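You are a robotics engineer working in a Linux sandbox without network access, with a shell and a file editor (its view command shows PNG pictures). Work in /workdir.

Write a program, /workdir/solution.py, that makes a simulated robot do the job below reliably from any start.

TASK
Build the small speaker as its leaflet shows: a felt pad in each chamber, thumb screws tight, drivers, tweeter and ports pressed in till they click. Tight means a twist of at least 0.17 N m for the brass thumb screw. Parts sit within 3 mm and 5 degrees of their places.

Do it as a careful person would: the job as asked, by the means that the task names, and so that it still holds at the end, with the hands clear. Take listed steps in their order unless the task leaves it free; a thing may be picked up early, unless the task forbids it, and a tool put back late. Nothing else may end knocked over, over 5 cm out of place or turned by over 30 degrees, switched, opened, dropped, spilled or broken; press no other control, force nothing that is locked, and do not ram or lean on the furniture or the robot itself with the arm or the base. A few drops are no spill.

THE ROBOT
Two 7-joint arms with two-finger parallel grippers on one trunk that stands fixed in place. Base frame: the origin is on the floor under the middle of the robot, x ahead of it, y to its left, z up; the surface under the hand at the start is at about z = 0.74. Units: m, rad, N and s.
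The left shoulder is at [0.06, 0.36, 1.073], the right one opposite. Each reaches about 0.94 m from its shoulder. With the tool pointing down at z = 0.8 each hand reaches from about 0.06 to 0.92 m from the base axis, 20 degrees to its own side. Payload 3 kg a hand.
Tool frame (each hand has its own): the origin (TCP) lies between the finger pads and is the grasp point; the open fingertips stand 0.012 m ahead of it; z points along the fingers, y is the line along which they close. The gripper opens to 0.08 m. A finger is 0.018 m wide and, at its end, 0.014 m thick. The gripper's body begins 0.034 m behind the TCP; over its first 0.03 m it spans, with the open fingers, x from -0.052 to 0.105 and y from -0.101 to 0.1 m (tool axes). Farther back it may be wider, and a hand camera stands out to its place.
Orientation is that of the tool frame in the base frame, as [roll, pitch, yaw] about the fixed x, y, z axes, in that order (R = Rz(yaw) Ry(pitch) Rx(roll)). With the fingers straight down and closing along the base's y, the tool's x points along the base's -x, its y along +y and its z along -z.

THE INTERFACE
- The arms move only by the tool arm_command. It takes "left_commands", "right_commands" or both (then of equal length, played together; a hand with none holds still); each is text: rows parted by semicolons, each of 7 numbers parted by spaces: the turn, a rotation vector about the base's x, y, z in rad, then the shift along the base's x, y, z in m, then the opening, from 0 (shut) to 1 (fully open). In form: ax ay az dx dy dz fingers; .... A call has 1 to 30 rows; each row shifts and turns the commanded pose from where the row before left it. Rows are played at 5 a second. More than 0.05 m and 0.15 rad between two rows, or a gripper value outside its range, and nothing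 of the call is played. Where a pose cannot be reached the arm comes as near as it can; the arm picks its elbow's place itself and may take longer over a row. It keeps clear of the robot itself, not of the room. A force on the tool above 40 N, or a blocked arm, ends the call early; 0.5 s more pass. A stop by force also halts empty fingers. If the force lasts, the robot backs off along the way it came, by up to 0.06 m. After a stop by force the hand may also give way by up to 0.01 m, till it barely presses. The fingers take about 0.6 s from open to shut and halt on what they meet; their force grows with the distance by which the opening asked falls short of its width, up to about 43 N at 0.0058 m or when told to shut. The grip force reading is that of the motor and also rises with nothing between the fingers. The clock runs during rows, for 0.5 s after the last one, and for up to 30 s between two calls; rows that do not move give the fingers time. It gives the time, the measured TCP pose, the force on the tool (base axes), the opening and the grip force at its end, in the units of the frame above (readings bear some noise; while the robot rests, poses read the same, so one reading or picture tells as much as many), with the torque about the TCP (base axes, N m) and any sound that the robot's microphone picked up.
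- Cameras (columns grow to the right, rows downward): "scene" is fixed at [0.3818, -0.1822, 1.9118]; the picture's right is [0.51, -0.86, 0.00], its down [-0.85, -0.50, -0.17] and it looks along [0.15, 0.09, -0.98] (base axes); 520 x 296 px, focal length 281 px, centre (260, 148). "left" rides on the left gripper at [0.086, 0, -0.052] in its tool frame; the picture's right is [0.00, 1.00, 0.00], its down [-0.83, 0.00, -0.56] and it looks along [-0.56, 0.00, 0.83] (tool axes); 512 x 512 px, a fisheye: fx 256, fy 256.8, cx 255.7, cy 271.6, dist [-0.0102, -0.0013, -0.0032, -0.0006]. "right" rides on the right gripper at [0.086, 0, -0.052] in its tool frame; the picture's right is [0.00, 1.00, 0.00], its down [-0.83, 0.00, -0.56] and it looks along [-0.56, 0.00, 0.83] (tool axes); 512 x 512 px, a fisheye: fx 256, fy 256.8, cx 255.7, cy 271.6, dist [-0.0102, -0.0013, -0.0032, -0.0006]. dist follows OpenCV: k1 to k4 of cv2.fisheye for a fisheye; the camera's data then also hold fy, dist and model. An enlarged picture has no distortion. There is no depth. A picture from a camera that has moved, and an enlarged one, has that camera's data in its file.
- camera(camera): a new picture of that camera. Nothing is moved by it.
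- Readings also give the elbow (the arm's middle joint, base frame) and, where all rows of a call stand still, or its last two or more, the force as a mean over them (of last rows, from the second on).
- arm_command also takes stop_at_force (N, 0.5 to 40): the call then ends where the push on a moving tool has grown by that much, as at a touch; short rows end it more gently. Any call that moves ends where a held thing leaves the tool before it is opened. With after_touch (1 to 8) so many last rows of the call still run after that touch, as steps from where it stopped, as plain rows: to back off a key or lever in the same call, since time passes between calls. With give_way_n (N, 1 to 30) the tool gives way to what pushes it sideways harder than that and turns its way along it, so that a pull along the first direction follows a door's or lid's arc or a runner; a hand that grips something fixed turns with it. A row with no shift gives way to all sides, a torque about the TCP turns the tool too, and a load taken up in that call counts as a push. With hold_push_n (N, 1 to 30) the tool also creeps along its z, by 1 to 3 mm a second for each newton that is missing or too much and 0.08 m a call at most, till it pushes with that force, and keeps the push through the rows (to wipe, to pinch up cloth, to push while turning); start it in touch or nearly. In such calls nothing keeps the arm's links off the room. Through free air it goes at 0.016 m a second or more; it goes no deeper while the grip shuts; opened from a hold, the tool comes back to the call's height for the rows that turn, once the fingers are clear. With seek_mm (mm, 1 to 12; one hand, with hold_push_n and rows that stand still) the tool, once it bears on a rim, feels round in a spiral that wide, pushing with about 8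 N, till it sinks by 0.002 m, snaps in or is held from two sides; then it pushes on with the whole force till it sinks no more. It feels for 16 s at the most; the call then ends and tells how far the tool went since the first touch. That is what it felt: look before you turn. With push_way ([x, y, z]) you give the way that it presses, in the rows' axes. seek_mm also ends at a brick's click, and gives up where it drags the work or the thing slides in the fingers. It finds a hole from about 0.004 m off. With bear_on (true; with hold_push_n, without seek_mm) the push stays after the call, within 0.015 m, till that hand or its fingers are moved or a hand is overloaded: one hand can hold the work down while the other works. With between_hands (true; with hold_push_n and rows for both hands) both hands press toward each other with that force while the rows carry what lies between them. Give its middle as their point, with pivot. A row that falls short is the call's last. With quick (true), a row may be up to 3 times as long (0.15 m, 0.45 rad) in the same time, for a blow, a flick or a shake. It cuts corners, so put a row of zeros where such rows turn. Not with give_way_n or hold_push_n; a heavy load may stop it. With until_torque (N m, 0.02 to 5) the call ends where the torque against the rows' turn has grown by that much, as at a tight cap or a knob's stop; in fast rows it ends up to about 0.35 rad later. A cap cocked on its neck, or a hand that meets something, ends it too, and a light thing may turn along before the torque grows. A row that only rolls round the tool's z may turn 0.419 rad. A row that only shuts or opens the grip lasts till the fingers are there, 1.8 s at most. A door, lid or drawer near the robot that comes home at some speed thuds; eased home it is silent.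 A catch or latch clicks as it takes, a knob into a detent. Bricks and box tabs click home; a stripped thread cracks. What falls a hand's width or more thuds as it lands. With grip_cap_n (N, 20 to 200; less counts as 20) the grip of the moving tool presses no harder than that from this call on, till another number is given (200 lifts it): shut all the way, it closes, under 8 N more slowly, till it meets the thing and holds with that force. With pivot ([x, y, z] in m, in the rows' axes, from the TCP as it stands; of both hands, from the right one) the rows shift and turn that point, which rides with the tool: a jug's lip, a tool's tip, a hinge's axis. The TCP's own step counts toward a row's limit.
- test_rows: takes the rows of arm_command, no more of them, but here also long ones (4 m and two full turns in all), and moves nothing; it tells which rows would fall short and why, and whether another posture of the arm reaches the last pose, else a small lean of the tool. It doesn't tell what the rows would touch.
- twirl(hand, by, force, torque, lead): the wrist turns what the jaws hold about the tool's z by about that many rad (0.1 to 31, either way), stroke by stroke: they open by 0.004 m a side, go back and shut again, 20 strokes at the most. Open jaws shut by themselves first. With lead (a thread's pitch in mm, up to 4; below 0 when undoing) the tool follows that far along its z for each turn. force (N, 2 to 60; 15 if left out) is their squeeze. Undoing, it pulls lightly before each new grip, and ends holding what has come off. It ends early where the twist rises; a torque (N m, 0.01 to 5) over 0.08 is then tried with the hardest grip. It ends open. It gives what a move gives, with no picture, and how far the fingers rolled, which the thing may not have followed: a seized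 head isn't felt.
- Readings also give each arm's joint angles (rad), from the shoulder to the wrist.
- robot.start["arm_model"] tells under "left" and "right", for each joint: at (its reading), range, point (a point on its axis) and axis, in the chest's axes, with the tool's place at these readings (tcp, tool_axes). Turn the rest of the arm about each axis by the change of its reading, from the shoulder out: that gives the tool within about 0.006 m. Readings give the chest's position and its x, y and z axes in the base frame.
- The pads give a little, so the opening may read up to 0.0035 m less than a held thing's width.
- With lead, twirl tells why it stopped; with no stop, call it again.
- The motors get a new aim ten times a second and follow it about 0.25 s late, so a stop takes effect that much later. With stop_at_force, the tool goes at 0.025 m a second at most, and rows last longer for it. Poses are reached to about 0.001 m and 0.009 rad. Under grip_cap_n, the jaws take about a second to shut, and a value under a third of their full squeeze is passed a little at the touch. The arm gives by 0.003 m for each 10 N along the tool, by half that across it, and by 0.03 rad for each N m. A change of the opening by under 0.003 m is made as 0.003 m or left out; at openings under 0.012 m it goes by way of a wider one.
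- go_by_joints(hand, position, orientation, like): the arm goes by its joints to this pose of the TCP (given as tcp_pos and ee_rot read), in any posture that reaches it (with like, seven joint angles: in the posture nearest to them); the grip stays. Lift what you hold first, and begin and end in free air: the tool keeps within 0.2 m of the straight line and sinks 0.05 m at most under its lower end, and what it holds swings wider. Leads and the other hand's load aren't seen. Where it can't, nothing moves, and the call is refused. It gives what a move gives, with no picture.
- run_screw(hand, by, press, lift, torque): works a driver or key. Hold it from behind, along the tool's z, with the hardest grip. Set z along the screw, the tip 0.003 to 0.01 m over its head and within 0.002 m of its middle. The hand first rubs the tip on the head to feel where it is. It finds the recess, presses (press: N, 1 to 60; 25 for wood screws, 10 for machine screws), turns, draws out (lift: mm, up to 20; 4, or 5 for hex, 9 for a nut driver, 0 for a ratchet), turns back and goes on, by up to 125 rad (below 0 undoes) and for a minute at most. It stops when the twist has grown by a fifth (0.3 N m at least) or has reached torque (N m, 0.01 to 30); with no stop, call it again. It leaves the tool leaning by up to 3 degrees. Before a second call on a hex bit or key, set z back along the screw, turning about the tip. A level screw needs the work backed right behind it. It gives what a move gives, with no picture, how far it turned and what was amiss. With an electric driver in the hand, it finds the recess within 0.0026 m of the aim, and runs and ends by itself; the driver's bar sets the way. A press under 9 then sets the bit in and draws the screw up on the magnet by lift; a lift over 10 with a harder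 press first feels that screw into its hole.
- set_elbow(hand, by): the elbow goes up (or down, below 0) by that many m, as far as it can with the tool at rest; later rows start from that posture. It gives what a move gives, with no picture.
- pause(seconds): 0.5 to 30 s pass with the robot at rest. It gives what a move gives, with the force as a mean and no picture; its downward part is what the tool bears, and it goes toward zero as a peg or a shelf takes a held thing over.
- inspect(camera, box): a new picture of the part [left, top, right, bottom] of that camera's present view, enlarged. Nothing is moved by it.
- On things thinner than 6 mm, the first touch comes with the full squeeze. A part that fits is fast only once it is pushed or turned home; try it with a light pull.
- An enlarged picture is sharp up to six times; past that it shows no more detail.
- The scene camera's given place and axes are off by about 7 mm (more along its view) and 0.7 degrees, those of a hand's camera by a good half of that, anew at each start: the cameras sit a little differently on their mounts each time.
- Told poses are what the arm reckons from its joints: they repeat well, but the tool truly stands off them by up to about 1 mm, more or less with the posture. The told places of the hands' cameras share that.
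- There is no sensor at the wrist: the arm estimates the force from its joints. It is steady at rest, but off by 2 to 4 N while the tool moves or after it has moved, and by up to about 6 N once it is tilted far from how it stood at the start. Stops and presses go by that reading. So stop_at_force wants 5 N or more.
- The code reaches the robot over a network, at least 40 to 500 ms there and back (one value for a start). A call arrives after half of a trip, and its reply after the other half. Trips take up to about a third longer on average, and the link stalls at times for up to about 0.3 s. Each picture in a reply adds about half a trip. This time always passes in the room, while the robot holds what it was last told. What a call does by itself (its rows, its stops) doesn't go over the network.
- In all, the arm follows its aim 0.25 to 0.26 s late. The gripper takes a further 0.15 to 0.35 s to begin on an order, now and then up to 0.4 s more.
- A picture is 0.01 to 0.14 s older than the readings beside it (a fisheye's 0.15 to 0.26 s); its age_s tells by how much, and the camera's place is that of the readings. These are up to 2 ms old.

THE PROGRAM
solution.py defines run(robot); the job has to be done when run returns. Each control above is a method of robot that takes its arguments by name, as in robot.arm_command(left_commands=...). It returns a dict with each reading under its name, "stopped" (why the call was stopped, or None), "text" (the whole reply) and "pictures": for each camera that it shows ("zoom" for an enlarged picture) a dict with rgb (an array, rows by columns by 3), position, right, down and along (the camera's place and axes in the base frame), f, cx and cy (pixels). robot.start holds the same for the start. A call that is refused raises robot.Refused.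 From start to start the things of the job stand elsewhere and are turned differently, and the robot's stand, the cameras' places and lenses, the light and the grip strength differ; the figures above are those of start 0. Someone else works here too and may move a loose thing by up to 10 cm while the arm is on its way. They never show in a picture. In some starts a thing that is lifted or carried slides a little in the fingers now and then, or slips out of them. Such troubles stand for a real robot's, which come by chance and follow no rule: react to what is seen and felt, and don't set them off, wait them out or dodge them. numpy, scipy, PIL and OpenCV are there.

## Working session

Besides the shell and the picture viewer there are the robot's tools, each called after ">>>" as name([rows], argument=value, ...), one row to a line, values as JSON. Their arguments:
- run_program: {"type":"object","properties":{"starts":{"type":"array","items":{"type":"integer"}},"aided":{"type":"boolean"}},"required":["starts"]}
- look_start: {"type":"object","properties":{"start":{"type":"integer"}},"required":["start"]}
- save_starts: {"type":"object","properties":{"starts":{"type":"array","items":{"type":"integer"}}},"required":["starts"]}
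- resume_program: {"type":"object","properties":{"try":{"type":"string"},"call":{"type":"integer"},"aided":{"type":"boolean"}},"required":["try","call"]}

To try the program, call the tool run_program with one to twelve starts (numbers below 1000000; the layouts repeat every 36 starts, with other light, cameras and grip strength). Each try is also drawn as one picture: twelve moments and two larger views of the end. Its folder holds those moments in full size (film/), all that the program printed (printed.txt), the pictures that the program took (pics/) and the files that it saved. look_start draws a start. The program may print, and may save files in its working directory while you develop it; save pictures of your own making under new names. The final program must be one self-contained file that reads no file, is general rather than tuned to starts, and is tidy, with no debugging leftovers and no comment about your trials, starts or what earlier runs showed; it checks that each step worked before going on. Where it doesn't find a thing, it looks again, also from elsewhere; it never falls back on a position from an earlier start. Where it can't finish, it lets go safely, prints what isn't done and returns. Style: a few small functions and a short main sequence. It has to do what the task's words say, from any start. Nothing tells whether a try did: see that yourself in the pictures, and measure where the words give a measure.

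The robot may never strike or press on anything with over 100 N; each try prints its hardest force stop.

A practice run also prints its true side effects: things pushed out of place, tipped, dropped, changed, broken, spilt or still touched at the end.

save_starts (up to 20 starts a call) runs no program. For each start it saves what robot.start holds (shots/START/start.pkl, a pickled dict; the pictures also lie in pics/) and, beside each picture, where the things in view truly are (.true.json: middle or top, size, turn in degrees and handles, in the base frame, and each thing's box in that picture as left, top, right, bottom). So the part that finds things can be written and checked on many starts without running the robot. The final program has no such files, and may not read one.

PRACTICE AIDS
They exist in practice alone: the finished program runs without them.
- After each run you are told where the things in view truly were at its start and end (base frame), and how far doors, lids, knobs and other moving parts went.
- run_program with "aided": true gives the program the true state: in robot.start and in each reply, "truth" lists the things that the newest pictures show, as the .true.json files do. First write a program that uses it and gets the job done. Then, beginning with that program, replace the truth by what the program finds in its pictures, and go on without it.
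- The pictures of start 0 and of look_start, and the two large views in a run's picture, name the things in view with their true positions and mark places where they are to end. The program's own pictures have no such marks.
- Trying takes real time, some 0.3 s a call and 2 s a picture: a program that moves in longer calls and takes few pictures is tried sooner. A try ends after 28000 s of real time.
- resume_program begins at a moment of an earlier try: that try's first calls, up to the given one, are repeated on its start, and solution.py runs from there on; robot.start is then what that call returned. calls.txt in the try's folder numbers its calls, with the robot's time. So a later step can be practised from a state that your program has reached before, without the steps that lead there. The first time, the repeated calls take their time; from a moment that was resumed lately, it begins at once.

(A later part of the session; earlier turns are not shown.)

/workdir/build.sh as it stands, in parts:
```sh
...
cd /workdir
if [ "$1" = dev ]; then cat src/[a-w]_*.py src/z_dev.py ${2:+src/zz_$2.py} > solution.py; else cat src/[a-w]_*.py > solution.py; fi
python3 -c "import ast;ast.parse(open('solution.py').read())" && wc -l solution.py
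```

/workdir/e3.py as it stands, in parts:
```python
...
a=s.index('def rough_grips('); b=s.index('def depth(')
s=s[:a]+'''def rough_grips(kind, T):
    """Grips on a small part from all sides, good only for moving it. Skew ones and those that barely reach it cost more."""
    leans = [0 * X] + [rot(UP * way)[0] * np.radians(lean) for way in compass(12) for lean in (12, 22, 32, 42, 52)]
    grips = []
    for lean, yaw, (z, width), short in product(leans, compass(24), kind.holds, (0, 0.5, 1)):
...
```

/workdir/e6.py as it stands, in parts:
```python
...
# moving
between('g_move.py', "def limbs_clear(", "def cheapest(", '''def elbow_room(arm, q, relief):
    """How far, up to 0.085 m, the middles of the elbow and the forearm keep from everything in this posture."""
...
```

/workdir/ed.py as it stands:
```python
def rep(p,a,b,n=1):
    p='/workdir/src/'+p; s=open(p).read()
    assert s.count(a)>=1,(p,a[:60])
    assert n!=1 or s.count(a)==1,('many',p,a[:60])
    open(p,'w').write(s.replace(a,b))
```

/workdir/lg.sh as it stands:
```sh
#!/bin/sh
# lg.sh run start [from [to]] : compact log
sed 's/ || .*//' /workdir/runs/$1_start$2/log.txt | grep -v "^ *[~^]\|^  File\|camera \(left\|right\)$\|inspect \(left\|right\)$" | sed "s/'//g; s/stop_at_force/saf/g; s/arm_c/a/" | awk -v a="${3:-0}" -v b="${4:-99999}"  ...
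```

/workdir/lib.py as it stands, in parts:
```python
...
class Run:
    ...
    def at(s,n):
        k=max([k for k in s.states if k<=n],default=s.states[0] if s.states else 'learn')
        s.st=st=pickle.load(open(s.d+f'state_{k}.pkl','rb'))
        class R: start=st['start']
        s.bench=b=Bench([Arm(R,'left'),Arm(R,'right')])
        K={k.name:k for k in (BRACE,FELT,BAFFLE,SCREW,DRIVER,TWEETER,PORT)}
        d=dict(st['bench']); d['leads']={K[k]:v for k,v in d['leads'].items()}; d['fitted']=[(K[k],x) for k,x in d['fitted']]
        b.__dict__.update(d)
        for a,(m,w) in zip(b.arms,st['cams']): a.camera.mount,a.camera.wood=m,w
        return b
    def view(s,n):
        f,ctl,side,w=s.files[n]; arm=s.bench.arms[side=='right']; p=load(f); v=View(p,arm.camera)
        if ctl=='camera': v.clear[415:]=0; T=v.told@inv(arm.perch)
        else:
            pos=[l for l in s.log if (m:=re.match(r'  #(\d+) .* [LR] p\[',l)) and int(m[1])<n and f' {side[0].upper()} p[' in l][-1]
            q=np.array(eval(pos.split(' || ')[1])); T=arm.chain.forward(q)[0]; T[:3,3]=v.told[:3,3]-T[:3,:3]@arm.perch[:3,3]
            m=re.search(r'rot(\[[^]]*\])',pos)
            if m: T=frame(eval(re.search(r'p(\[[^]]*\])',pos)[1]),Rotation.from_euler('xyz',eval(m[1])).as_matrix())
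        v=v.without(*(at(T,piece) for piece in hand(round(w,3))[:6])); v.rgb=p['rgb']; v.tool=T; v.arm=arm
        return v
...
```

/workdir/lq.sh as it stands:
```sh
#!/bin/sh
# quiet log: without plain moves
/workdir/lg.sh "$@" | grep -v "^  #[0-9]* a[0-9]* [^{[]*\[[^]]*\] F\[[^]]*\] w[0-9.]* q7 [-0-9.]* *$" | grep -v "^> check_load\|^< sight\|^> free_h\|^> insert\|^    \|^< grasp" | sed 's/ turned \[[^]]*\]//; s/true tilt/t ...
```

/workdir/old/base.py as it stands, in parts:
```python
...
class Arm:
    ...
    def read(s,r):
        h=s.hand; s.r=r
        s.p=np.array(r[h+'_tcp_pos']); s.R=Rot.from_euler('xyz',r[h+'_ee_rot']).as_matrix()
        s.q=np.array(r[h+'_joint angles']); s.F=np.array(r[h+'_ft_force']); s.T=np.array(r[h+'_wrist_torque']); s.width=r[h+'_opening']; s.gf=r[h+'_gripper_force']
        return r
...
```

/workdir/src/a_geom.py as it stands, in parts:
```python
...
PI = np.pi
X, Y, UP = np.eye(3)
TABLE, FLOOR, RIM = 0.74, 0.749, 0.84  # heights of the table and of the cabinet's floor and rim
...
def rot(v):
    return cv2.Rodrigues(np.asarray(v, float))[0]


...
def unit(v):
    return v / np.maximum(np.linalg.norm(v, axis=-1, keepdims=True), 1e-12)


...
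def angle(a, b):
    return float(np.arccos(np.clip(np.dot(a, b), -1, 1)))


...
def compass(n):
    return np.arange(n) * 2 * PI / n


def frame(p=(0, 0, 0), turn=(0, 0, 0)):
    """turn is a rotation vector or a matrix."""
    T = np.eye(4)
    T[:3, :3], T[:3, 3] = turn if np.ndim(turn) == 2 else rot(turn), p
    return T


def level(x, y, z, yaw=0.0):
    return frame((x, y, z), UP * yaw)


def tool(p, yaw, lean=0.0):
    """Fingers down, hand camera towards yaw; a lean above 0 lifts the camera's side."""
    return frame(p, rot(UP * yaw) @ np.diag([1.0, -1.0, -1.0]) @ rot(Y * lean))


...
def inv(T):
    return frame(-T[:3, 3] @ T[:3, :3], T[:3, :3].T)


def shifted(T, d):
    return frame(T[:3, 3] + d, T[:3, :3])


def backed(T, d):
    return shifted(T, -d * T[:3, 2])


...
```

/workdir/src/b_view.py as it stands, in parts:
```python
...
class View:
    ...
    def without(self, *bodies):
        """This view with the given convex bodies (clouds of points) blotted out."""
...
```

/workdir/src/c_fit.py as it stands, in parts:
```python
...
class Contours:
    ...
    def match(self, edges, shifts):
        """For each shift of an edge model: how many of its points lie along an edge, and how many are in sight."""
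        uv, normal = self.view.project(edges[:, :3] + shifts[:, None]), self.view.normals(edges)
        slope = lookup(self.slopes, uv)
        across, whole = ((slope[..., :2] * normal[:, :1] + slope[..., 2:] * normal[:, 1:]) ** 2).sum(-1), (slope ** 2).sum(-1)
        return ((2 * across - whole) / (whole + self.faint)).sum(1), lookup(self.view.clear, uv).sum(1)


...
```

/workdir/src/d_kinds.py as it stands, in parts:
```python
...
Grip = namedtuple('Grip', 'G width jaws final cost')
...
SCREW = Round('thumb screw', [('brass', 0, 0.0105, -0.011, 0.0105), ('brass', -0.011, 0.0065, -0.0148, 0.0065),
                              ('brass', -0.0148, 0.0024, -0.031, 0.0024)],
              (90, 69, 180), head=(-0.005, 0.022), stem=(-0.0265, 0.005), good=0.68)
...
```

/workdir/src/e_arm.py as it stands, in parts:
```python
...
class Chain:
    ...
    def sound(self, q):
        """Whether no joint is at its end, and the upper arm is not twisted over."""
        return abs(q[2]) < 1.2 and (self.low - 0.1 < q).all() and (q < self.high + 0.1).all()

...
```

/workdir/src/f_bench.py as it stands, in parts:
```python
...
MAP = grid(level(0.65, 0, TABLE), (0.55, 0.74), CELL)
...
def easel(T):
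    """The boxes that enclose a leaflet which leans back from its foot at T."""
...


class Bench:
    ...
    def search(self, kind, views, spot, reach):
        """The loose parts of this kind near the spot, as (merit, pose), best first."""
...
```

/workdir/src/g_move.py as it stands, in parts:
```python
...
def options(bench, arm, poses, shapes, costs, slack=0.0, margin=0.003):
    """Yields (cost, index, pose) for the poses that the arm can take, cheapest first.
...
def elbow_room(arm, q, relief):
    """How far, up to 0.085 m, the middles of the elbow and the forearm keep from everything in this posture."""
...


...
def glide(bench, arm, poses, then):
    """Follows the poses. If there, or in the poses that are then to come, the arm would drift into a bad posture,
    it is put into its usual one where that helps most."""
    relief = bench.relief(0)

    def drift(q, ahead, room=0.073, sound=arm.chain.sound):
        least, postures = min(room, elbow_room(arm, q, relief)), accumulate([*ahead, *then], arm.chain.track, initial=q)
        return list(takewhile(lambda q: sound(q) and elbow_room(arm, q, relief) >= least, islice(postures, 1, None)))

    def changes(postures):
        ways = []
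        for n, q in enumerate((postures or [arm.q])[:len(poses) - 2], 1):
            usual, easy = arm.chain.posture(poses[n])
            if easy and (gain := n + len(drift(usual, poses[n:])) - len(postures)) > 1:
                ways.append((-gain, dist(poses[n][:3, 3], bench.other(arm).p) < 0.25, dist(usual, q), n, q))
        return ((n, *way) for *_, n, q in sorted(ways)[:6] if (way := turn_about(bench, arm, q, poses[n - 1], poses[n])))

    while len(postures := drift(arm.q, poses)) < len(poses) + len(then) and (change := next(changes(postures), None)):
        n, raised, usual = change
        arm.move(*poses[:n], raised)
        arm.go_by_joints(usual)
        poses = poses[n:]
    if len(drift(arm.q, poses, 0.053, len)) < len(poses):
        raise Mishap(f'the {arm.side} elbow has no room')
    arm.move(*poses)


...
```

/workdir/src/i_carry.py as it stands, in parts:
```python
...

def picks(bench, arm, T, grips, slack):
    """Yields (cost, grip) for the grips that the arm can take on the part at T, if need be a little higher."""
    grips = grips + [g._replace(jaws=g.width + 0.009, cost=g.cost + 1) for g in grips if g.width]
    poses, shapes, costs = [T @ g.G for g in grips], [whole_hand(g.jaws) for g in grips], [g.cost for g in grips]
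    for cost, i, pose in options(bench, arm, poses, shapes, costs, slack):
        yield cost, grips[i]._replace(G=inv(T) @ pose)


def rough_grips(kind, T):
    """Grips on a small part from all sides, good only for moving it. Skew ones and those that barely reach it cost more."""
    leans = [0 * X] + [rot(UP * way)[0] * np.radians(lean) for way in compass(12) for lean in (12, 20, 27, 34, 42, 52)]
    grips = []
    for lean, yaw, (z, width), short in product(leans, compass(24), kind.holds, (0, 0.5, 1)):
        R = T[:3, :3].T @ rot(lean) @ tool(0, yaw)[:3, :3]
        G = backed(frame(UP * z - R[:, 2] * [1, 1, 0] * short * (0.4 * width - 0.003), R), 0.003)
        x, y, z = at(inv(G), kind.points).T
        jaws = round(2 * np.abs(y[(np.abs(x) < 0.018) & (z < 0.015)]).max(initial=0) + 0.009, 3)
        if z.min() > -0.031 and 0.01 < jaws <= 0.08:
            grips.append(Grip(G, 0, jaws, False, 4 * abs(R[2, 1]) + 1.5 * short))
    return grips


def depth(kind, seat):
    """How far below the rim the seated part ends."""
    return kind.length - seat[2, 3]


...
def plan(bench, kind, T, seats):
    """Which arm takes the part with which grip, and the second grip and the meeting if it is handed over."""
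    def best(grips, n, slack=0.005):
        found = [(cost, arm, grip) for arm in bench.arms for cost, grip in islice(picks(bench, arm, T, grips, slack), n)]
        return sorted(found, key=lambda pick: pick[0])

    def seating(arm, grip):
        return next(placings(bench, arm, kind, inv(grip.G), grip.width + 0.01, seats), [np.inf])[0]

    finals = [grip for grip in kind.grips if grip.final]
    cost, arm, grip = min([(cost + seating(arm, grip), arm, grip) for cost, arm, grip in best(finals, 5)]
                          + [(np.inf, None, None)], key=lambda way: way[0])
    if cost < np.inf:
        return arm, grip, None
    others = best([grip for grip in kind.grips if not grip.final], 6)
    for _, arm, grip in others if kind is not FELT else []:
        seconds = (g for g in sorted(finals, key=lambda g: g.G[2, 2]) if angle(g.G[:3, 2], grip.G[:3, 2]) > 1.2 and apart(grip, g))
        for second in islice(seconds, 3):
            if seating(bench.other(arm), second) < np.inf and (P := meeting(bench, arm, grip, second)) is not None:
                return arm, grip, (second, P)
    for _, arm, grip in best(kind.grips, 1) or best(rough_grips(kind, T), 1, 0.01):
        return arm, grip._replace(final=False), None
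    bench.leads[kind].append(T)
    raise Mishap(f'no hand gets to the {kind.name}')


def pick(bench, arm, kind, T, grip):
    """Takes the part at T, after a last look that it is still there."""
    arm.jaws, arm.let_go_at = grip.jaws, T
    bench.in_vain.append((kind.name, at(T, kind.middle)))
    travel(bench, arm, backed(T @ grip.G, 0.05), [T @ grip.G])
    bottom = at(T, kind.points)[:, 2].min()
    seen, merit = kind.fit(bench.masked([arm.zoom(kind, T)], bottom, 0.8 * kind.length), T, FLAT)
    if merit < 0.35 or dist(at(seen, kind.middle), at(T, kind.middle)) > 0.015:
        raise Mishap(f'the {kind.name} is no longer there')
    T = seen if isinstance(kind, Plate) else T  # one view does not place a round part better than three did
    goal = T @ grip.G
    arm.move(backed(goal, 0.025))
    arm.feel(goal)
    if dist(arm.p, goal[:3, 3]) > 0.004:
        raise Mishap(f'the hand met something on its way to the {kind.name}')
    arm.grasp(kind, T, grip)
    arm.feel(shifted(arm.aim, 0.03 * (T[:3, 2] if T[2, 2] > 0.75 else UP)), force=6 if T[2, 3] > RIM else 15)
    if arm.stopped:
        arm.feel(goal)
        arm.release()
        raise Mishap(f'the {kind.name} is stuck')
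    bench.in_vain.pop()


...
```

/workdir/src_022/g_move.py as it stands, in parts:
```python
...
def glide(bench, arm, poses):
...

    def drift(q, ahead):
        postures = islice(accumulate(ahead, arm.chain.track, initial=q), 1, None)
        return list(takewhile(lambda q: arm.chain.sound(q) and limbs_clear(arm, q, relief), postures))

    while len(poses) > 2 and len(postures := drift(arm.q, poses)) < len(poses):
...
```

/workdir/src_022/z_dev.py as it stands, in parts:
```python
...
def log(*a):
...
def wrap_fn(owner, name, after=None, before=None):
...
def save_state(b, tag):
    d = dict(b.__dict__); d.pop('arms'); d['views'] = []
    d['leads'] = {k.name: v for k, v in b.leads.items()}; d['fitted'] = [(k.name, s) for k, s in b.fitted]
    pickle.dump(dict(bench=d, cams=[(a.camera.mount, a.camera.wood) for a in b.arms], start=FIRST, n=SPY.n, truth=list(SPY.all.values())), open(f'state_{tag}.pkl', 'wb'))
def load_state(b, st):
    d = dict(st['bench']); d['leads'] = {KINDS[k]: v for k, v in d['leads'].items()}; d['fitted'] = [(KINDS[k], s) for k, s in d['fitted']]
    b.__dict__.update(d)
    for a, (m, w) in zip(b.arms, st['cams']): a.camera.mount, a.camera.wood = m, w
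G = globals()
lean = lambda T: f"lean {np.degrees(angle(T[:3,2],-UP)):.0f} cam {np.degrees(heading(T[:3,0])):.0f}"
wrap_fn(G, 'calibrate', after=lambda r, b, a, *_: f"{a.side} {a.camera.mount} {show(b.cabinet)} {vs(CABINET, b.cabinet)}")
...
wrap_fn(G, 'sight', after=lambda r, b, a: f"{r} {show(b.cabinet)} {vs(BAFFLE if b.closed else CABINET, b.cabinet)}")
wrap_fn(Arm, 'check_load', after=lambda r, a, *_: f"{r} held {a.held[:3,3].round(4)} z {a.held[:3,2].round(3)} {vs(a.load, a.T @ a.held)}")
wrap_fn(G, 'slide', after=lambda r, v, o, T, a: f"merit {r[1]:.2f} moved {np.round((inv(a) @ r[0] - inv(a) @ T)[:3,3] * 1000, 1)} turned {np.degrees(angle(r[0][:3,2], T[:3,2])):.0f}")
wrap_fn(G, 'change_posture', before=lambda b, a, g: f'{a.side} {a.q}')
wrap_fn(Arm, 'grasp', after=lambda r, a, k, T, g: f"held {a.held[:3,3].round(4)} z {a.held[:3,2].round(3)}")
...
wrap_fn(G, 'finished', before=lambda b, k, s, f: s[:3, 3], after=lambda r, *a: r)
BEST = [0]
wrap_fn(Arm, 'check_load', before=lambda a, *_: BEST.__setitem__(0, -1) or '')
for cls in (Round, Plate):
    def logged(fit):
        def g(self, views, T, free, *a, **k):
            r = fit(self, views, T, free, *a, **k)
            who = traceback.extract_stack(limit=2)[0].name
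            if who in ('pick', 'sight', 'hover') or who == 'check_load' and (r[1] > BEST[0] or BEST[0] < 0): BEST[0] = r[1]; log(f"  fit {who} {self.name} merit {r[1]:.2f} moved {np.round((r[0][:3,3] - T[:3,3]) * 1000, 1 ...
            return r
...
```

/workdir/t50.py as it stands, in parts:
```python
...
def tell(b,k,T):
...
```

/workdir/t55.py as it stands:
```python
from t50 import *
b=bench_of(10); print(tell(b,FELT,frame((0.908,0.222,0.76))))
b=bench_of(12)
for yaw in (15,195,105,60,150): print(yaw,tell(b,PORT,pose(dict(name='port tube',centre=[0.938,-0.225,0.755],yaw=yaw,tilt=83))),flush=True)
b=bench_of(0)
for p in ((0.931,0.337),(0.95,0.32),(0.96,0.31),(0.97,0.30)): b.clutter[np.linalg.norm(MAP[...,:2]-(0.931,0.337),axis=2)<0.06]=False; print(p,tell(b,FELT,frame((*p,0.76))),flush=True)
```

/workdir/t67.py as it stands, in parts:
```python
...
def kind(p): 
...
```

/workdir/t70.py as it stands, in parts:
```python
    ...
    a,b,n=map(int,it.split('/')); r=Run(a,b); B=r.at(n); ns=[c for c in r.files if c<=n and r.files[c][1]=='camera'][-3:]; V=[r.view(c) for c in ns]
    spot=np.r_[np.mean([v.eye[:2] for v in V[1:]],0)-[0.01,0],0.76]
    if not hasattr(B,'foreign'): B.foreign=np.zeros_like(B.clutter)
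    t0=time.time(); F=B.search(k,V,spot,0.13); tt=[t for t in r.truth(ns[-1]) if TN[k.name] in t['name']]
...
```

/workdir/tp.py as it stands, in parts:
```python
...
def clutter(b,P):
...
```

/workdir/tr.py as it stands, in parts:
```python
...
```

```bash
cd /workdir && cat > e7.py <<'EOF'
from ed import rep
rep('g_move.py', """    def drift(q, ahead, room=0.073, sound=arm.chain.sound):
        least, postures = min(room, elbow_room(arm, q, relief)), accumulate([*ahead, *then], arm.chain.track, initial=q)
        return list(takewhile(lambda q: sound(q) and elbow_room(arm, q, relief) >= least, islice(postures, 1, None)))
""", """    def drift(q, ahead):
        least, postures = min(0.073, elbow_room(arm, q, relief)), accumulate([*ahead, *then], arm.chain.track, initial=q)
        return list(takewhile(lambda q: arm.chain.sound(q) and elbow_room(arm, q, relief) >= least, islice(postures, 1, None)))
""")
rep('g_move.py', """    if len(drift(arm.q, poses, 0.053, len)) < len(poses):
""", """    rooms = [elbow_room(arm, q, relief) for q in accumulate(poses, arm.chain.track, initial=arm.q)]
    if min(rooms) < min(0.053, rooms[0]):
""")
rep('z_dev.py', "wrap_fn(G, 'change_posture', before=lambda b, a, g: f'{a.side} {a.q}')", """wrap_fn(Arm, 'go_by_joints', before=lambda a, q: f'{a.side} {a.q} -> {q}')
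wrap_fn(G, 'glide')
wrap_fn(G, 'align_arms', after=lambda r, b: b.arms[0].camera.offset)
wrap_fn(G, 'lower', after=lambda r, b, a, T, e: f"{r} part {(a.T @ a.held)[:3,3].round(4)} target {T[:3,3].round(4)}")
wrap_fn(Plate, 'in_hand', after=lambda r, k, v, T, a, g: f"merit {r[1]:.2f} moved {np.round((inv(a) @ r[0] - inv(a) @ T)[:3,3] * 1000, 1)} turned {np.degrees(angle(r[0][:3,2], T[:3,2])):.0f}")""")
rep('z_dev.py', "wrap_fn(Arm, 'check_load', after=lambda r, a, *_:", "wrap_fn(Arm, 'check_load', after=lambda r, a, *_, **k:")
rep('z_dev.py', """BEST = [0]
wrap_fn(Arm, 'check_load', before=lambda a, *_: BEST.__setitem__(0, -1) or '')
""", "")
rep('z_dev.py', "if who in ('pick', 'sight', 'hover') or who == 'check_load' and (r[1] > BEST[0] or BEST[0] < 0): BEST[0] = r[1]; log(", "if who in ('pick', 'sight', 'hover'): log(")
rep('z_dev.py', "cams=[(a.camera.mount, a.camera.wood) for a in b.arms],", "cams=[(a.camera.mount, a.camera.wood) for a in b.arms], offset=b.arms[0].camera.offset,")
rep('z_dev.py', "a.camera.mount, a.camera.wood = m, w\n", "a.camera.mount, a.camera.wood = m, w\n    b.arms[0].camera.offset = st.get('offset', np.zeros(3))\n")
s=open('/workdir/lib.py').read()
s=s.replace("a.camera.mount,a.camera.wood=m,w\n", "a.camera.mount,a.camera.wood=m,w\n        b.arms[0].camera.offset=st.get('offset',np.zeros(3))\n")
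s=s.replace("v=v.without(*(at(T,piece)", "T=shifted(T,arm.camera.offset); v=v.without(*(at(T,piece)")
open('/workdir/lib.py','w').write(s)
EOF
python3 e7.py; grep "best_found leaflet" runs/022_start9/log.txt | cut -c1-90; W=200 ./lq.sh 022 9 | grep -A3 "^< locate.*0.87" | head -12; grep -h -A1 "^< grasp" runs/022_start1[1267]/log.txt | grep "^  #" | sed 's/.*F\(\[[^]]*\]\) w\([0-9.]*\).*/\2 \1/' | sort | awk '{printf "%s%s ", $1, $2} END {print ""}'
```

```text
> best_found leaflet [(0.8, '[0.8867 0.0417 0.742 ] yaw 89.4 tilt 0'), (0.4, '[0.8899 0.17
> best_found leaflet [(0.73, '[0.8305 0.7703 0.7424] yaw 90.1 tilt 0'), (0.35, '[0.8138 0.
< locate 2s [ 0.8752 -0.1312  0.7539] yaw -90.0 tilt 69 [err [ 0.5 -0.5 -2.9] tt 90 yaw -175.0]
!! plan: no hand gets to the thumb screw
> fetch ===== thumb screw (3 to go) after call 307
< search 1s thumb screw 0.80 [ 0.643 -0.3    0.751] t90 | 0.72 [ 0.63  -0.348  0.751] t90
--
< locate 4s [ 0.8798 -0.1228  0.7495] yaw -136.1 tilt 127 [err [ -6.8 -15.1   8.2] tt 90 yaw -175.0]
< plan 0s right final False w 0.005 lean 23 cam -138 meet [ 0.42  -0.1    0.915] giver lean 75 cam -90 taker lean 75 cam 90
  fit pick thumb screw merit 0.45 moved [-1.9 -2.6  0. ] [err [ -9.1 -17.4   8.2] tt 90 yaw -175.0]
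  #431 a10 t1465.0 R p[0.8597,-0.1384,0.7729] F[-1.4,2.5,1.6] w0.0141 q7 -0.38 {saf: 8} 
--
< locate 6s [ 0.8758 -0.1306  0.7539] yaw -90.0 tilt 69 [err [ 0.5  0.3 -2.9] tt 90 yaw -175.0]
!! plan: no hand gets to the thumb screw
0.0[3.3,-1.3,0.8] 0.0029[-0.3,-0.2,-1.5] 0.0029[0.6,0.0,1.8] 0.003[0.2,0.7,-1.9] 0.003[1.7,-3.1,-0.4] 0.0031[-0.5,1.5,0.6] 0.0031[-0.6,1.2,0.3] 0.0031[-0.7,1.2,0.1] 0.0031[0.1,1.2,0.0] 0.0032[-0.1,0.0,-2.2] 0.0032[-0.5,0.4,-0.3] 0.0032[-0.7,0.1,-1.8] 0.0032[-0.8,-0.1,0.1] 0.0032[0.0,-0.2,-0.8] 0.0032[0.2,0.1,-0.8] 0.0032[0.5,-1.1,-0.2] 0.0033[-1.3,-0.3,-1.8] 0.0033[0.8,0.8,1.5] 0.0033[3.4,-0.6,-0.1] 0.0035[-0.8,0.0,0.0] 0.0086[-0.2,-1.2,0.5] 0.0086[-0.7,0.5,1.1] 0.0086[-0.7,0.9,-1.9] 0.0086[0.5,0.6,-2.1] 0.0086[0.8,0.5,-0.2] 0.0086[1.1,1.4,-0.6] 0.0087[0.4,0.8,-1.1] 0.0087[0.7,0.2,-0.4] 0.0109[1.4,-1.1,-0.1] 0.0205[-0.6,0.9,-0.3] 0.0207[3.8,-0.8,0.0] 0.0208[0.9,2.3,1.7] 0.0208[1.8,-0.1,-0.7] 0.0213[2.6,-0.1,0.4] 0.0222[-0.7,0.6,1.8] 0.0222[2.9,-2.9,0.8] 0.0224[-0.5,-0.5,-1.1] 0.0225[1.7,-1.5,4.1] 0.0225[2.0,-1.8,3.2] 0.0225[2.5,-2.6,1.2] 0.0225[3.1,-0.5,2.3] 0.0226[0.4,1.4,-0.7] 0.0227[-0.4,0.0,1.4] 0.0227[0.3,-1.0,1.2] 0.0227[1.2,-2.3,-0.5] 0.0249[-1.9,2.9,0.0] 0.0249[3.3,-4.4,0.7] 0.025[-0.1,0.2,-0.1] 0.025[-0.9,0.1,-0.6] 0.025[-1.0,0.0,0.8] 0.025[0.5,-1.9,1.7] 0.025[0.7,-3.0,-1.0] 0.025[0.8,-1.1,0.2] 0.0252[-2.0,2.9,0.9] 0.0252[5.8,-2.2,0.2] 0.0253[-0.1,-0.3,-0.3] 0.0253[-0.7,-1.4,-0.2] 0.0253[-1.4,-0.9,0.9] 0.0253[-1.6,-2.6,-0.7] 0.0253[0.3,0.2,-0.5] 0.0253[0.5,-0.7,-0.2] 0.0254[-0.1,1.3,-0.6] 0.0296[1.4,1.4,-0.6] 0.0331[0.9,-2.1,-0.4] 0.0335[0.2,0.4,-1.9] 0.0336[-0.4,0.0,-4.0] 0.0336[0.8,0.9,-2.0] 0.0338[-0.1,-0.8,-3.8] 0.0367[-0.1,1.6,-0.1] 0.0367[0.9,0.7,-0.9] 0.0367[1.2,1.1,-0.6] 0.0368[-0.2,-0.8,0.5] 0.0369[-0.4,-1.0,0.1] 0.0369[0.0,-1.1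,0.6] 0.0369[0.5,-0.9,-1.5] 0.0374[0.7,-0.2,-0.1] 0.0378[1.8,-2.0,3.4] 0.0382[0.6,-0.6,-0.1] 0.0384[0.8,0.5,-0.5] 0.0386[0.1,0.6,-0.4] 0.0435[2.7,-3.4,1.9] 0.0435[4.0,-1.4,1.6] 0.0437[0.0,0.0,1.0] 0.0437[0.1,0.4,-0.5] 0.0438[-0.8,-0.6,1.6] 0.0441[2.0,1.6,-2.0] 0.0441[2.2,-1.4,1.0] 0.0442[0.7,-0.7,1.1] 0.0444[1.7,-1.6,-0.4] 0.0444[3.5,-2.1,2.8] 0.0445[-0.5,-0.1,-0.9] 0.0445[0.2,-0.2,-0.6] 0.0445[0.6,-0.9,2.1] 0.0445[2.9,-0.6,1.2] 0.0589[-0.5,-1.9,-0.9] 0.0589[-0.9,1.5,-1.5] 0.0589[0.0,-0.4,-0.9] 0.0589[1.1,-0.1,0.0] 0.0594[2.8,-2.0,-0.5] 0.0595[-0.4,-0.7,-1.5] 0.0597[-0.4,-0.1,-2.5] 0.0597[2.2,-0.7,0.9] 
```

```bash
cd /workdir && sed -i 's/force=6 if T\[2, 3\] > RIM else 15/force=7 if T[2, 3] > RIM else 15/' src/i_carry.py && W=150 ./lg.sh 022 9 | grep -B8 "^< locate 2s \[ 0.8752" | grep "#" | tail -1; python3 - <<'EOF'
import re
pics=[]
for l in open('/workdir/runs/022_start9/log.txt'):
    if m:=re.match(r'  #(\d+) camera',l): pics.append(int(m[1]))
    if l.startswith('< locate') and ' 0.87' in l[:25]: print(pics[-1],l[:120].strip())
EOF
```

```text
  #305 a20 t918.9 R p[0.8456,-0.233,0.9379] F[-1.6,2.2,2.5] w0.0321 q7 0.215  
306 < locate 2s [ 0.8752 -0.1312  0.7539] yaw -90.0 tilt 69 [err [ 0.5 -0.5 -2.9] true tilt 90 yaw -175.0]
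427 < locate 4s [ 0.8798 -0.1228  0.7495] yaw -136.1 tilt 127 [err [ -6.8 -15.1   8.2] true tilt 90 yaw -175.0]
464 < locate 6s [ 0.8758 -0.1306  0.7539] yaw -90.0 tilt 69 [err [ 0.5  0.3 -2.9] true tilt 90 yaw -175.0]
471 < locate 3s [ 0.8757 -0.1302  0.7539] yaw -51.8 tilt 69 [err [ 0.5  0.6 -2.9] true tilt 90 yaw -175.0]
478 < locate 3s [ 0.876  -0.1306  0.7539] yaw -51.5 tilt 69 [err [ 0.5  0.3 -2.9] true tilt 90 yaw -175.0]
485 < locate 3s [ 0.8765 -0.1317  0.751 ] yaw -49.8 tilt 90 [err [-1.   0.3  0. ] true tilt 90 yaw -175.0]
```

```bash
cd /workdir && python3 t70.py screw 22/9/306 22/9/427 22/9/464 22/9/485
```

```text
22/9/306 0.98 [ 0.6434 -0.3002  0.7505] yaw -90.24 z [-0.257 -0.966  0.   ] tilt 90 err [-0.7  0.7 -0.5] 90 1s
22/9/306 0.60 [ 0.6639 -0.1207  0.8235] yaw 5.04 z [0.77  0.393 0.502] tilt 60 err [ -20.  -165.8  -23.3] 0 1sTraceback (most recent call last):
  File "/workdir/t70.py", line 14, in <module>
    T=F[0][1]
      ~^^^
IndexError: list index out of range
```

View /workdir/m.png

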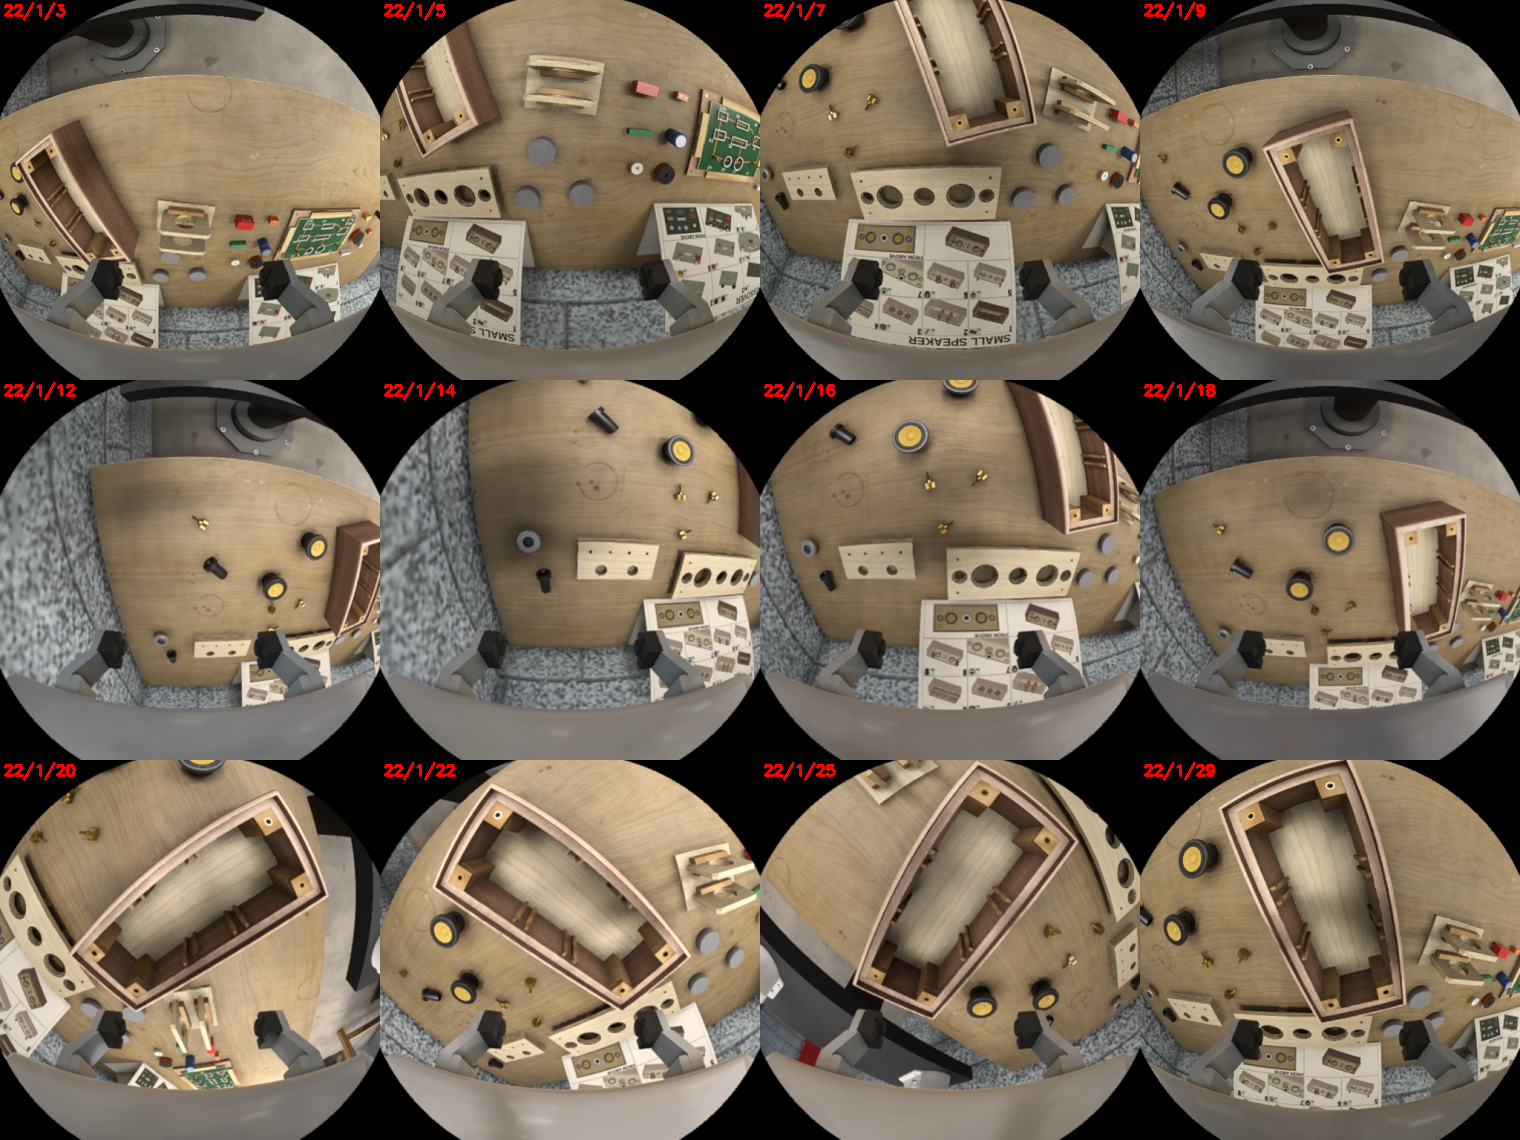

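```bash
cd /workdir && python3 - <<'EOF'
s=open('t70.py').read()
s=s.replace("    spot=np.r_[np.mean([v.eye[:2] for v in V[1:]],0)-[0.01,0],0.76]\n", """    i=[i for i,l in enumerate(r.log) if l.startswith(f'  #{ns[-1]} ')][0]; l=[l for l in r.log[i:] if l.startswith('< search')][0]
    spot=np.array(re.search(r'\\[(.*?)\\]',l)[1].split(),float); B.in_vain=[]
""")
open('t70.py','w').write(s)
s=open('lib.py').read()
s=s.replace("        b.__dict__.update(d)\n","""        b.__dict__.update(d)
        L=[re.search(r"'\\[(.*?)\\] yaw (\\S+)",l) for l in s.log if l.startswith('> best_found leaflet')][-2:]
        if len(L)==2: b.tall=[x for m in L for x in easel(level(*np.array(m[1].split(),float)[:2],TABLE,np.radians(float(m[2]))))]
""")
open('lib.py','w').write(s)
EOF
python3 t70.py screw 22/9/306 22/9/427 22/9/464 22/9/485
```

```text
22/9/306 0.93 [ 0.8773 -0.1316  0.7505] yaw -128.62 z [ 0.056 -0.998  0.   ] tilt 90 err [-0.5 -0.2 -0.5] 90 1s
22/9/306 0.56 [ 0.9034 -0.2599  0.7537] yaw 139.07 z [-0.933  0.041  0.358] tilt 69 err [  40.9 -144.5   -2.8] 90 1s
22/9/427 1.04 [ 0.8763 -0.1318  0.7505] yaw -90.00 z [ 0.02 -1.    0.  ] tilt 90 err [-1.  -0.4 -0.5] 90 1s
22/9/427 0.61 [ 0.8625 -0.2472  0.8069] yaw -115.30 z [-0.963  0.091  0.255] tilt 75 err [   0.5 -132.6   51.9] 90 1s
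22/9/464 0.97 [ 0.8778 -0.1316  0.7505] yaw -90.00 z [ 0.06  -0.998  0.   ] tilt 90 err [-0.2 -0.2 -0.5] 90 1s
22/9/464 0.55 [ 0.8698 -0.2451  0.796 ] yaw 179.14 z [-0.958 -0.063  0.279] tilt 74 err [   7.7 -128.1   40.7] 90 1s
22/9/485 0.98 [ 0.877  -0.1321  0.7505] yaw -49.62 z [ 0.044 -0.999  0.   ] tilt 90 err [-0.7 -0.6 -0.5] 90 1s
22/9/485 0.54 [ 0.8701 -0.247   0.7958] yaw 178.99 z [-0.947 -0.145  0.288] tilt 73 err [   7.8 -128.8   40.3] 90 1s
```

View /workdir/m.png

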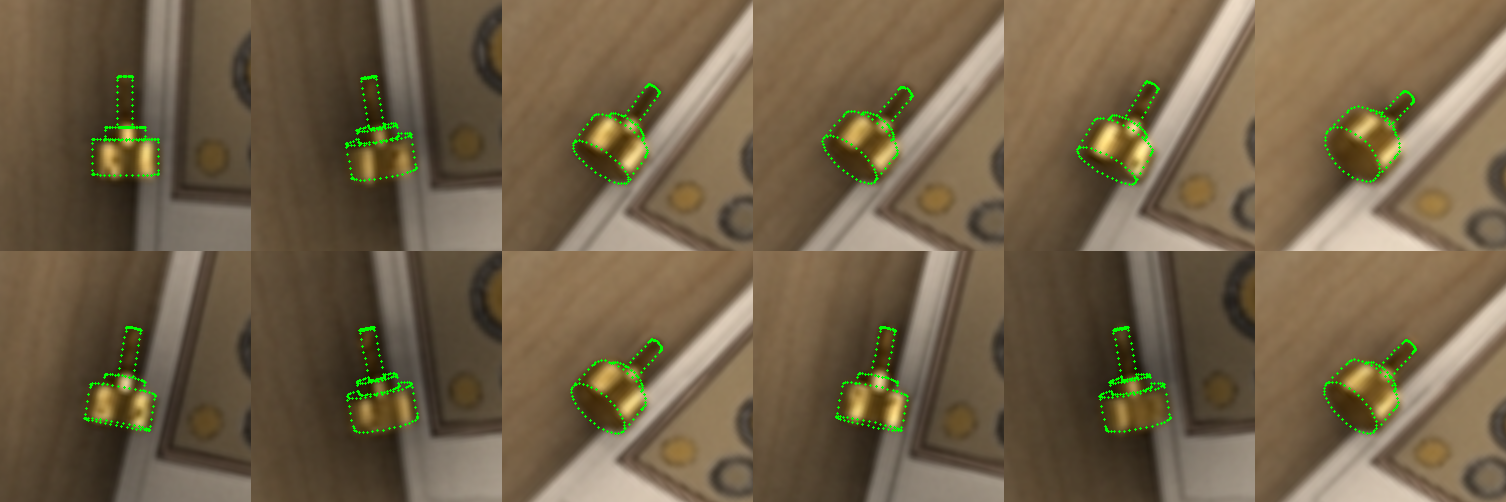

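```bash
cd /workdir && cat > t76.py <<'EOF'
from t50 import *
b=Run(22,9).at(306); k=SCREW; b.clutter[np.linalg.norm(MAP[...,:2]-(0.877,-0.116),axis=2)<0.04]=False
for x in (0.877,0.87,0.86):
  for yaw in (-88,-45,0,180,135):
    T=level(x,-0.116,0.7505,np.radians(yaw))@frame(turn=Y*PI/2)@frame(-k.middle); over=at(T,k.points)[:,0].max()-0.8885
    T=shifted(T,-X*max(over,0)); print(x,yaw,tell(b,k,T),flush=True)
EOF
python3 t76.py
```

```text
0.877 -88 r rough lean27 w0.696 jaws0.061 mid[3, 11, 14] 2s
0.877 -45 r rough lean20 w0.705 jaws0.054 mid[-7, -6, 11] 3s
0.877 0 r pass lean15 w0.715
0.877 180 r rough lean20 w0.703 jaws0.03 mid[-9, 0, 9] 2s
0.877 135 r rough lean27 w0.696 jaws0.037 mid[-4, -6, 14] 2s
0.87 -88 r rough lean27 w0.694 jaws0.061 mid[2, 10, 7] 2s
0.87 -45 r rough lean20 w0.705 jaws0.054 mid[-7, -6, 11] 2s
0.87 0 r pass lean15 w0.712
0.87 180 r rough lean20 w0.701 jaws0.03 mid[-9, 0, 9] 2s
0.87 135 r rough lean20 w0.705 jaws0.036 mid[-7, -6, 10] 2s
0.86 -88 r rough lean20 w0.698 jaws0.061 mid[1, 10, 5] 3s
0.86 -45 r rough lean42 w0.687 jaws0.032 mid[3, 2, 17] 3s
0.86 0 r pass lean15 w0.702
0.86 180 r rough lean20 w0.691 jaws0.03 mid[-9, 0, 9] 3s
0.86 135 r rough lean42 w0.687 jaws0.031 mid[2, 2, 16] 3s
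```

```bash
cd /workdir && cat > e8.py <<'EOF'
from ed import rep
def between(p, a, b, new):
    p='/workdir/src/'+p; s=open(p).read(); i=s.index(a); j=s.index(b,i) if b else len(s); open(p,'w').write(s[:i]+new+s[j:])
between('i_carry.py', "    for lean, yaw, (z, width), short in product", "def depth(", '''    for lean, yaw, (hold, width), short in product(leans, compass(24), kind.holds, (0, 0.5, 1)):
        R = rot(lean) @ tool(0, yaw)[:3, :3]
        G = inv(T) @ backed(frame(at(T, UP * hold) - unit(R[:, 2] * [1, 1, 0]) * short * (0.003 + 0.25 * width), R), 0.002)
        x, y, z = at(inv(G), kind.points).T
        passed, pinched = y[(np.abs(x) < 0.018) & (z < 0.015)], y[(np.abs(x) < 0.008) & (z < 0.008)]
        if z.min() > -0.031 and len(pinched) and (jaws := round(np.ptp(passed) + 0.009, 3)) <= 0.08:
            cost = 4 * abs(G[2, 1]) + 1.5 * short + 300 * (np.ptp(passed) - np.ptp(pinched))
            grips.append(Grip(G @ frame(Y * (passed.min() + passed.max()) / 2), 0, jaws, False, cost))
    return grips


''')
rep('i_carry.py', "def picks(bench, arm, T, grips, slack):", "def picks(bench, arm, T, grips, margin):")
rep('i_carry.py', "options(bench, arm, poses, shapes, costs, slack):\n        yield cost, grips", "options(bench, arm, poses, shapes, costs, 0.005, margin):\n        yield cost, grips")
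rep('i_carry.py', "def best(grips, n, slack=0.005):", "def best(grips, n, margin=0.003):")
rep('i_carry.py', "picks(bench, arm, T, grips, slack), n)", "picks(bench, arm, T, grips, margin), n)")
rep('i_carry.py', "best(rough_grips(kind, T), 1, 0.01)", "best(rough_grips(kind, T), 1, 0.001)")
EOF
python3 e8.py; python3 t76.py; python3 t55.py
```

```text
0.877 -88 r rough lean20 w0.710 jaws0.04 mid[-6, 0, 8] 3s
0.877 -45 r rough lean20 w0.703 jaws0.04 mid[-6, 3, 8] 3s
0.877 0 r pass lean15 w0.715
0.877 180 r rough lean20 w0.704 jaws0.03 mid[-9, 0, 9] 3s
0.877 135 r rough lean20 w0.707 jaws0.038 mid[-10, -4, 9] 3s
0.87 -88 r rough lean20 w0.710 jaws0.04 mid[1, 0, 5] 3s
0.87 -45 r rough lean20 w0.703 jaws0.04 mid[-6, 3, 8] 4s
0.87 0 r pass lean15 w0.712
0.87 180 r rough lean20 w0.701 jaws0.03 mid[-9, 0, 9] 3s
0.87 135 r rough lean42 w0.695 jaws0.032 mid[8, 3, 15] 3s
0.86 -88 r rough lean20 w0.701 jaws0.04 mid[1, 0, 5] 3s
0.86 -45 r rough lean12 w0.715 jaws0.042 mid[-5, 2, 7] 3s
0.86 0 r pass lean15 w0.702
0.86 180 r rough lean20 w0.692 jaws0.03 mid[-9, 0, 9] 3s
0.86 135 r rough lean12 w0.716 jaws0.033 mid[-8, -5, 8] 3s
l rough lean20 w0.710 jaws0.063 mid[-14, 0, 11] 1s
15 r rough lean52 w0.690 jaws0.043 mid[9, 7, 27] 3s
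195 NONE
105 NONE
60 NONE
150 NONE
(0.931, 0.337) l final lean30 w0.712
(0.95, 0.32) l rough lean42 w0.713 jaws0.063 mid[3, 0, 11] 1s
(0.96, 0.31) l rough lean42 w0.715 jaws0.063 mid[9, 0, 17] 1s
(0.97, 0.3) NONE
```

```bash
cd /workdir && W=160 ./lq.sh 022 12 | sed -n '/===== port/,$p' | grep "^< locate\|^< plan\|^!!"; mkdir -p /tmp/o && cp lib.py t50.py t55.py tr.py /tmp/o/ && sed -i 's#/workdir/src/#/workdir/src_022/#; /offset/d' /tmp/o/lib.py && sed -i "s#^        v=v.without#        v=v.without#" /tmp/o/lib.py && python3 /tmp/o/t55.py; (time python3 t50.py 0 1 2 3 4 5 6 7 8 9 10 11 12 13 14 15 16 17) 2>&1 | cut -c1-330
```

```text
< locate 13s [ 0.493  -0.3869  0.7578] yaw 2.6 tilt 83 [err [ 0.1 -2.1 -0.3] tt 83 yaw -146.0]
< plan 0s right final False w 0.024 lean 8 cam -146 meet [ 0.42  -0.1    0.876] giver lean 45 cam -90 taker lean 45 cam 90
< locate 43s [0.6176 0.5619 0.74  ] yaw 180.0 tilt 180 [err [ 43.6 396.9 -58.5] tt 0 yaw 2.0]
< plan 1s left final False w 0.024 lean 0 cam -180 meet [ 0.42  -0.04   0.915] giver lean 90 cam -180 taker lean 90 cam 180
!! grasp: the grip on the port failed
< locate 43s [ 0.9156 -0.2364  0.7578] yaw -136.1 tilt 83 [err [ 1.4 -2.9 -0.3] tt 83 yaw 105.0]
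< plan 2s right final False w 0 lean 34 cam -115
< locate 3s [ 0.416  -0.222   0.7578] yaw 136.6 tilt 83 [err [ 1.3 -2.1  0.7] tt 83 yaw 66.0]
< plan 0s right final False w 0.024 lean 8 cam -16 meet [ 0.42  -0.1    0.876] giver lean 45 cam -90 taker lean 45 cam 90
l rough lean27 w0.710 jaws0.065 mid[4, -1, 11] 2s
15 r rough lean34 w0.706 jaws0.046 mid[2, -9, 27] 2s
195 NONE
105 NONE
60 r rough lean34 w0.712 jaws0.047 mid[-11, -4, 27] 2s
150 NONE
(0.931, 0.337) l final lean30 w0.712
(0.95, 0.32) l rough lean42 w0.714 jaws0.063 mid[2, 0, 10] 1s
(0.96, 0.31) NONE
(0.97, 0.3) NONE
0 pad r0.871 yaw17: l final lean30 w0.712 | baffle r0.814 yaw-87: r final lean5 w0.704 | screw r0.537 yaw0: l relay lean40 w0.627 | tweeter r0.839 yaw17: r final lean20 w0.698
1 pad r0.793 yaw-62: l final lean10 w0.682 | pad r0.811 yaw-42: l final lean10 w0.711 | baffle r0.848 yaw-88: l final lean15 w0.708 | tube r0.819 yaw-70: r relay lean36 w0.669
2 screw r0.530 yaw96: r relay lean40 w0.441
3 tube r0.815 yaw3: r rough lean12 w0.678 jaws0.042 mid[-20, 0, 12] 3s
4 pad r0.836 yaw-74: l final lean20 w0.712 | screw r0.682 yaw-27: r rough lean0 w0.598 jaws0.032 mid[10, -3, 3] 7s | tube r0.761 yaw81: r rough lean12 w0.651 jaws0.066 mid[4, 2, 0] 4s
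5 screw r0.795 yaw18: r rough lean12 w0.671 jaws0.03 mid[-9, 0, 8] 4s | screw r0.763 yaw-63: r rough lean12 w0.657 jaws0.035 mid[-8, -4, 6] 4s | tube r0.688 yaw-16: r rough lean0 w0.592 jaws0.042 mid[-22, 0, 6] 5s
6 pad r0.809 yaw-161: l final lean20 w0.711 | screw r0.665 yaw156: r rough lean12 w0.618 jaws0.031 mid[-10, 1, 7] 8s | screw r0.449 yaw-13: r relay lean50 w0.317 | screw r0.664 yaw15: r rough lean0 w0.578 jaws0.03 mid[-10, 0, 3] 5s | tube r0.798 yaw-2: r relay lean33 w0.617
7 pad r0.834 yaw-61: l final lean20 w0.713 | tube r0.519 yaw-174: r rough lean0 w0.444 jaws0.064 mid[-2, 0, -1] 8s
8 screw r0.823 yaw-31: r pass lean15 w0.714 | screw r0.568 yaw40: r rough lean12 w0.447 jaws0.032 mid[-12, -5, 9] 9s
9 pad r0.853 yaw45: l rough lean20 w0.716 jaws0.063 mid[-6, 0, 9] 1s | baffle r0.797 yaw-92: l final lean0 w0.705 | screw r0.831 yaw-58: r relay lean30 w0.715 | screw r0.806 yaw77: r rough lean12 w0.684 jaws0.035 mid[-8, 5, 8] 4s | driver r0.835 yaw-21: r final lean20 w0.691
10 pad r0.859 yaw-53: l rough lean20 w0.710 jaws0.063 mid[-14, 0, 11] 1s | screw r0.799 yaw-126: r pass lean0 w0.713 | screw r0.480 yaw77: r rough lean0 w0.407 jaws0.033 mid[-9, 5, 3] 6s | screw r0.528 yaw2: r rough lean0 w0.444 jaws0.03 mid[-10, 0, 3] 6s
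11 tube r0.868 yaw6: r rough lean27 w0.711 jaws0.042 mid[-25, -11, 19] 4s
12 tweeter r0.796 yaw155: r final lean10 w0.683 | tube r0.888 yaw105: NONE
13 screw r0.633 yaw29: r relay lean30 w0.507 | screw r0.591 yaw48: r rough lean0 w0.507 jaws0.033 mid[-9, -5, 3] 6s | tube r0.805 yaw38: r rough lean12 w0.673 jaws0.043 mid[-20, -2, 9] 5s | tube r0.716 yaw155: r rough lean12 w0.630 jaws0.045 mid[20, 7, 6] 6s
14 screw r0.542 yaw-177: r rough lean0 w0.466 jaws0.042 mid[-3, 1, 3] 9s | screw r0.792 yaw-117: r rough lean12 w0.695 jaws0.031 mid[11, -1, 2] 5s | screw r0.762 yaw-28: r rough lean20 w0.637 jaws0.03 mid[-9, 0, 9] 7s
15 screw r0.820 yaw50: r relay lean40 w0.668 | screw r0.540 yaw42: r rough lean0 w0.458 jaws0.039 mid[-8, 3, 3] 13s | tube r0.666 yaw6: r rough lean0 w0.589 jaws0.067 mid[-8, -1, -1] 7s
16 tube r0.496 yaw103: r rough lean0 w0.420 jaws0.067 mid[-3, 1, 1] 10s
17 screw r0.682 yaw138: r rough lean0 w0.609 jaws0.035 mid[9, -4, 3] 8s | screw r0.540 yaw50: r rough lean12 w0.432 jaws0.032 mid[-10, -2, 7] 9s | screw r0.753 yaw-128: r rough lean12 w0.658 jaws0.031 mid[11, 1, 2] 7s | tube r0.799 yaw154: r pass lean17 w0.671

real	4m40.162s
user	4m40.040s
sys	0m0.200s
```

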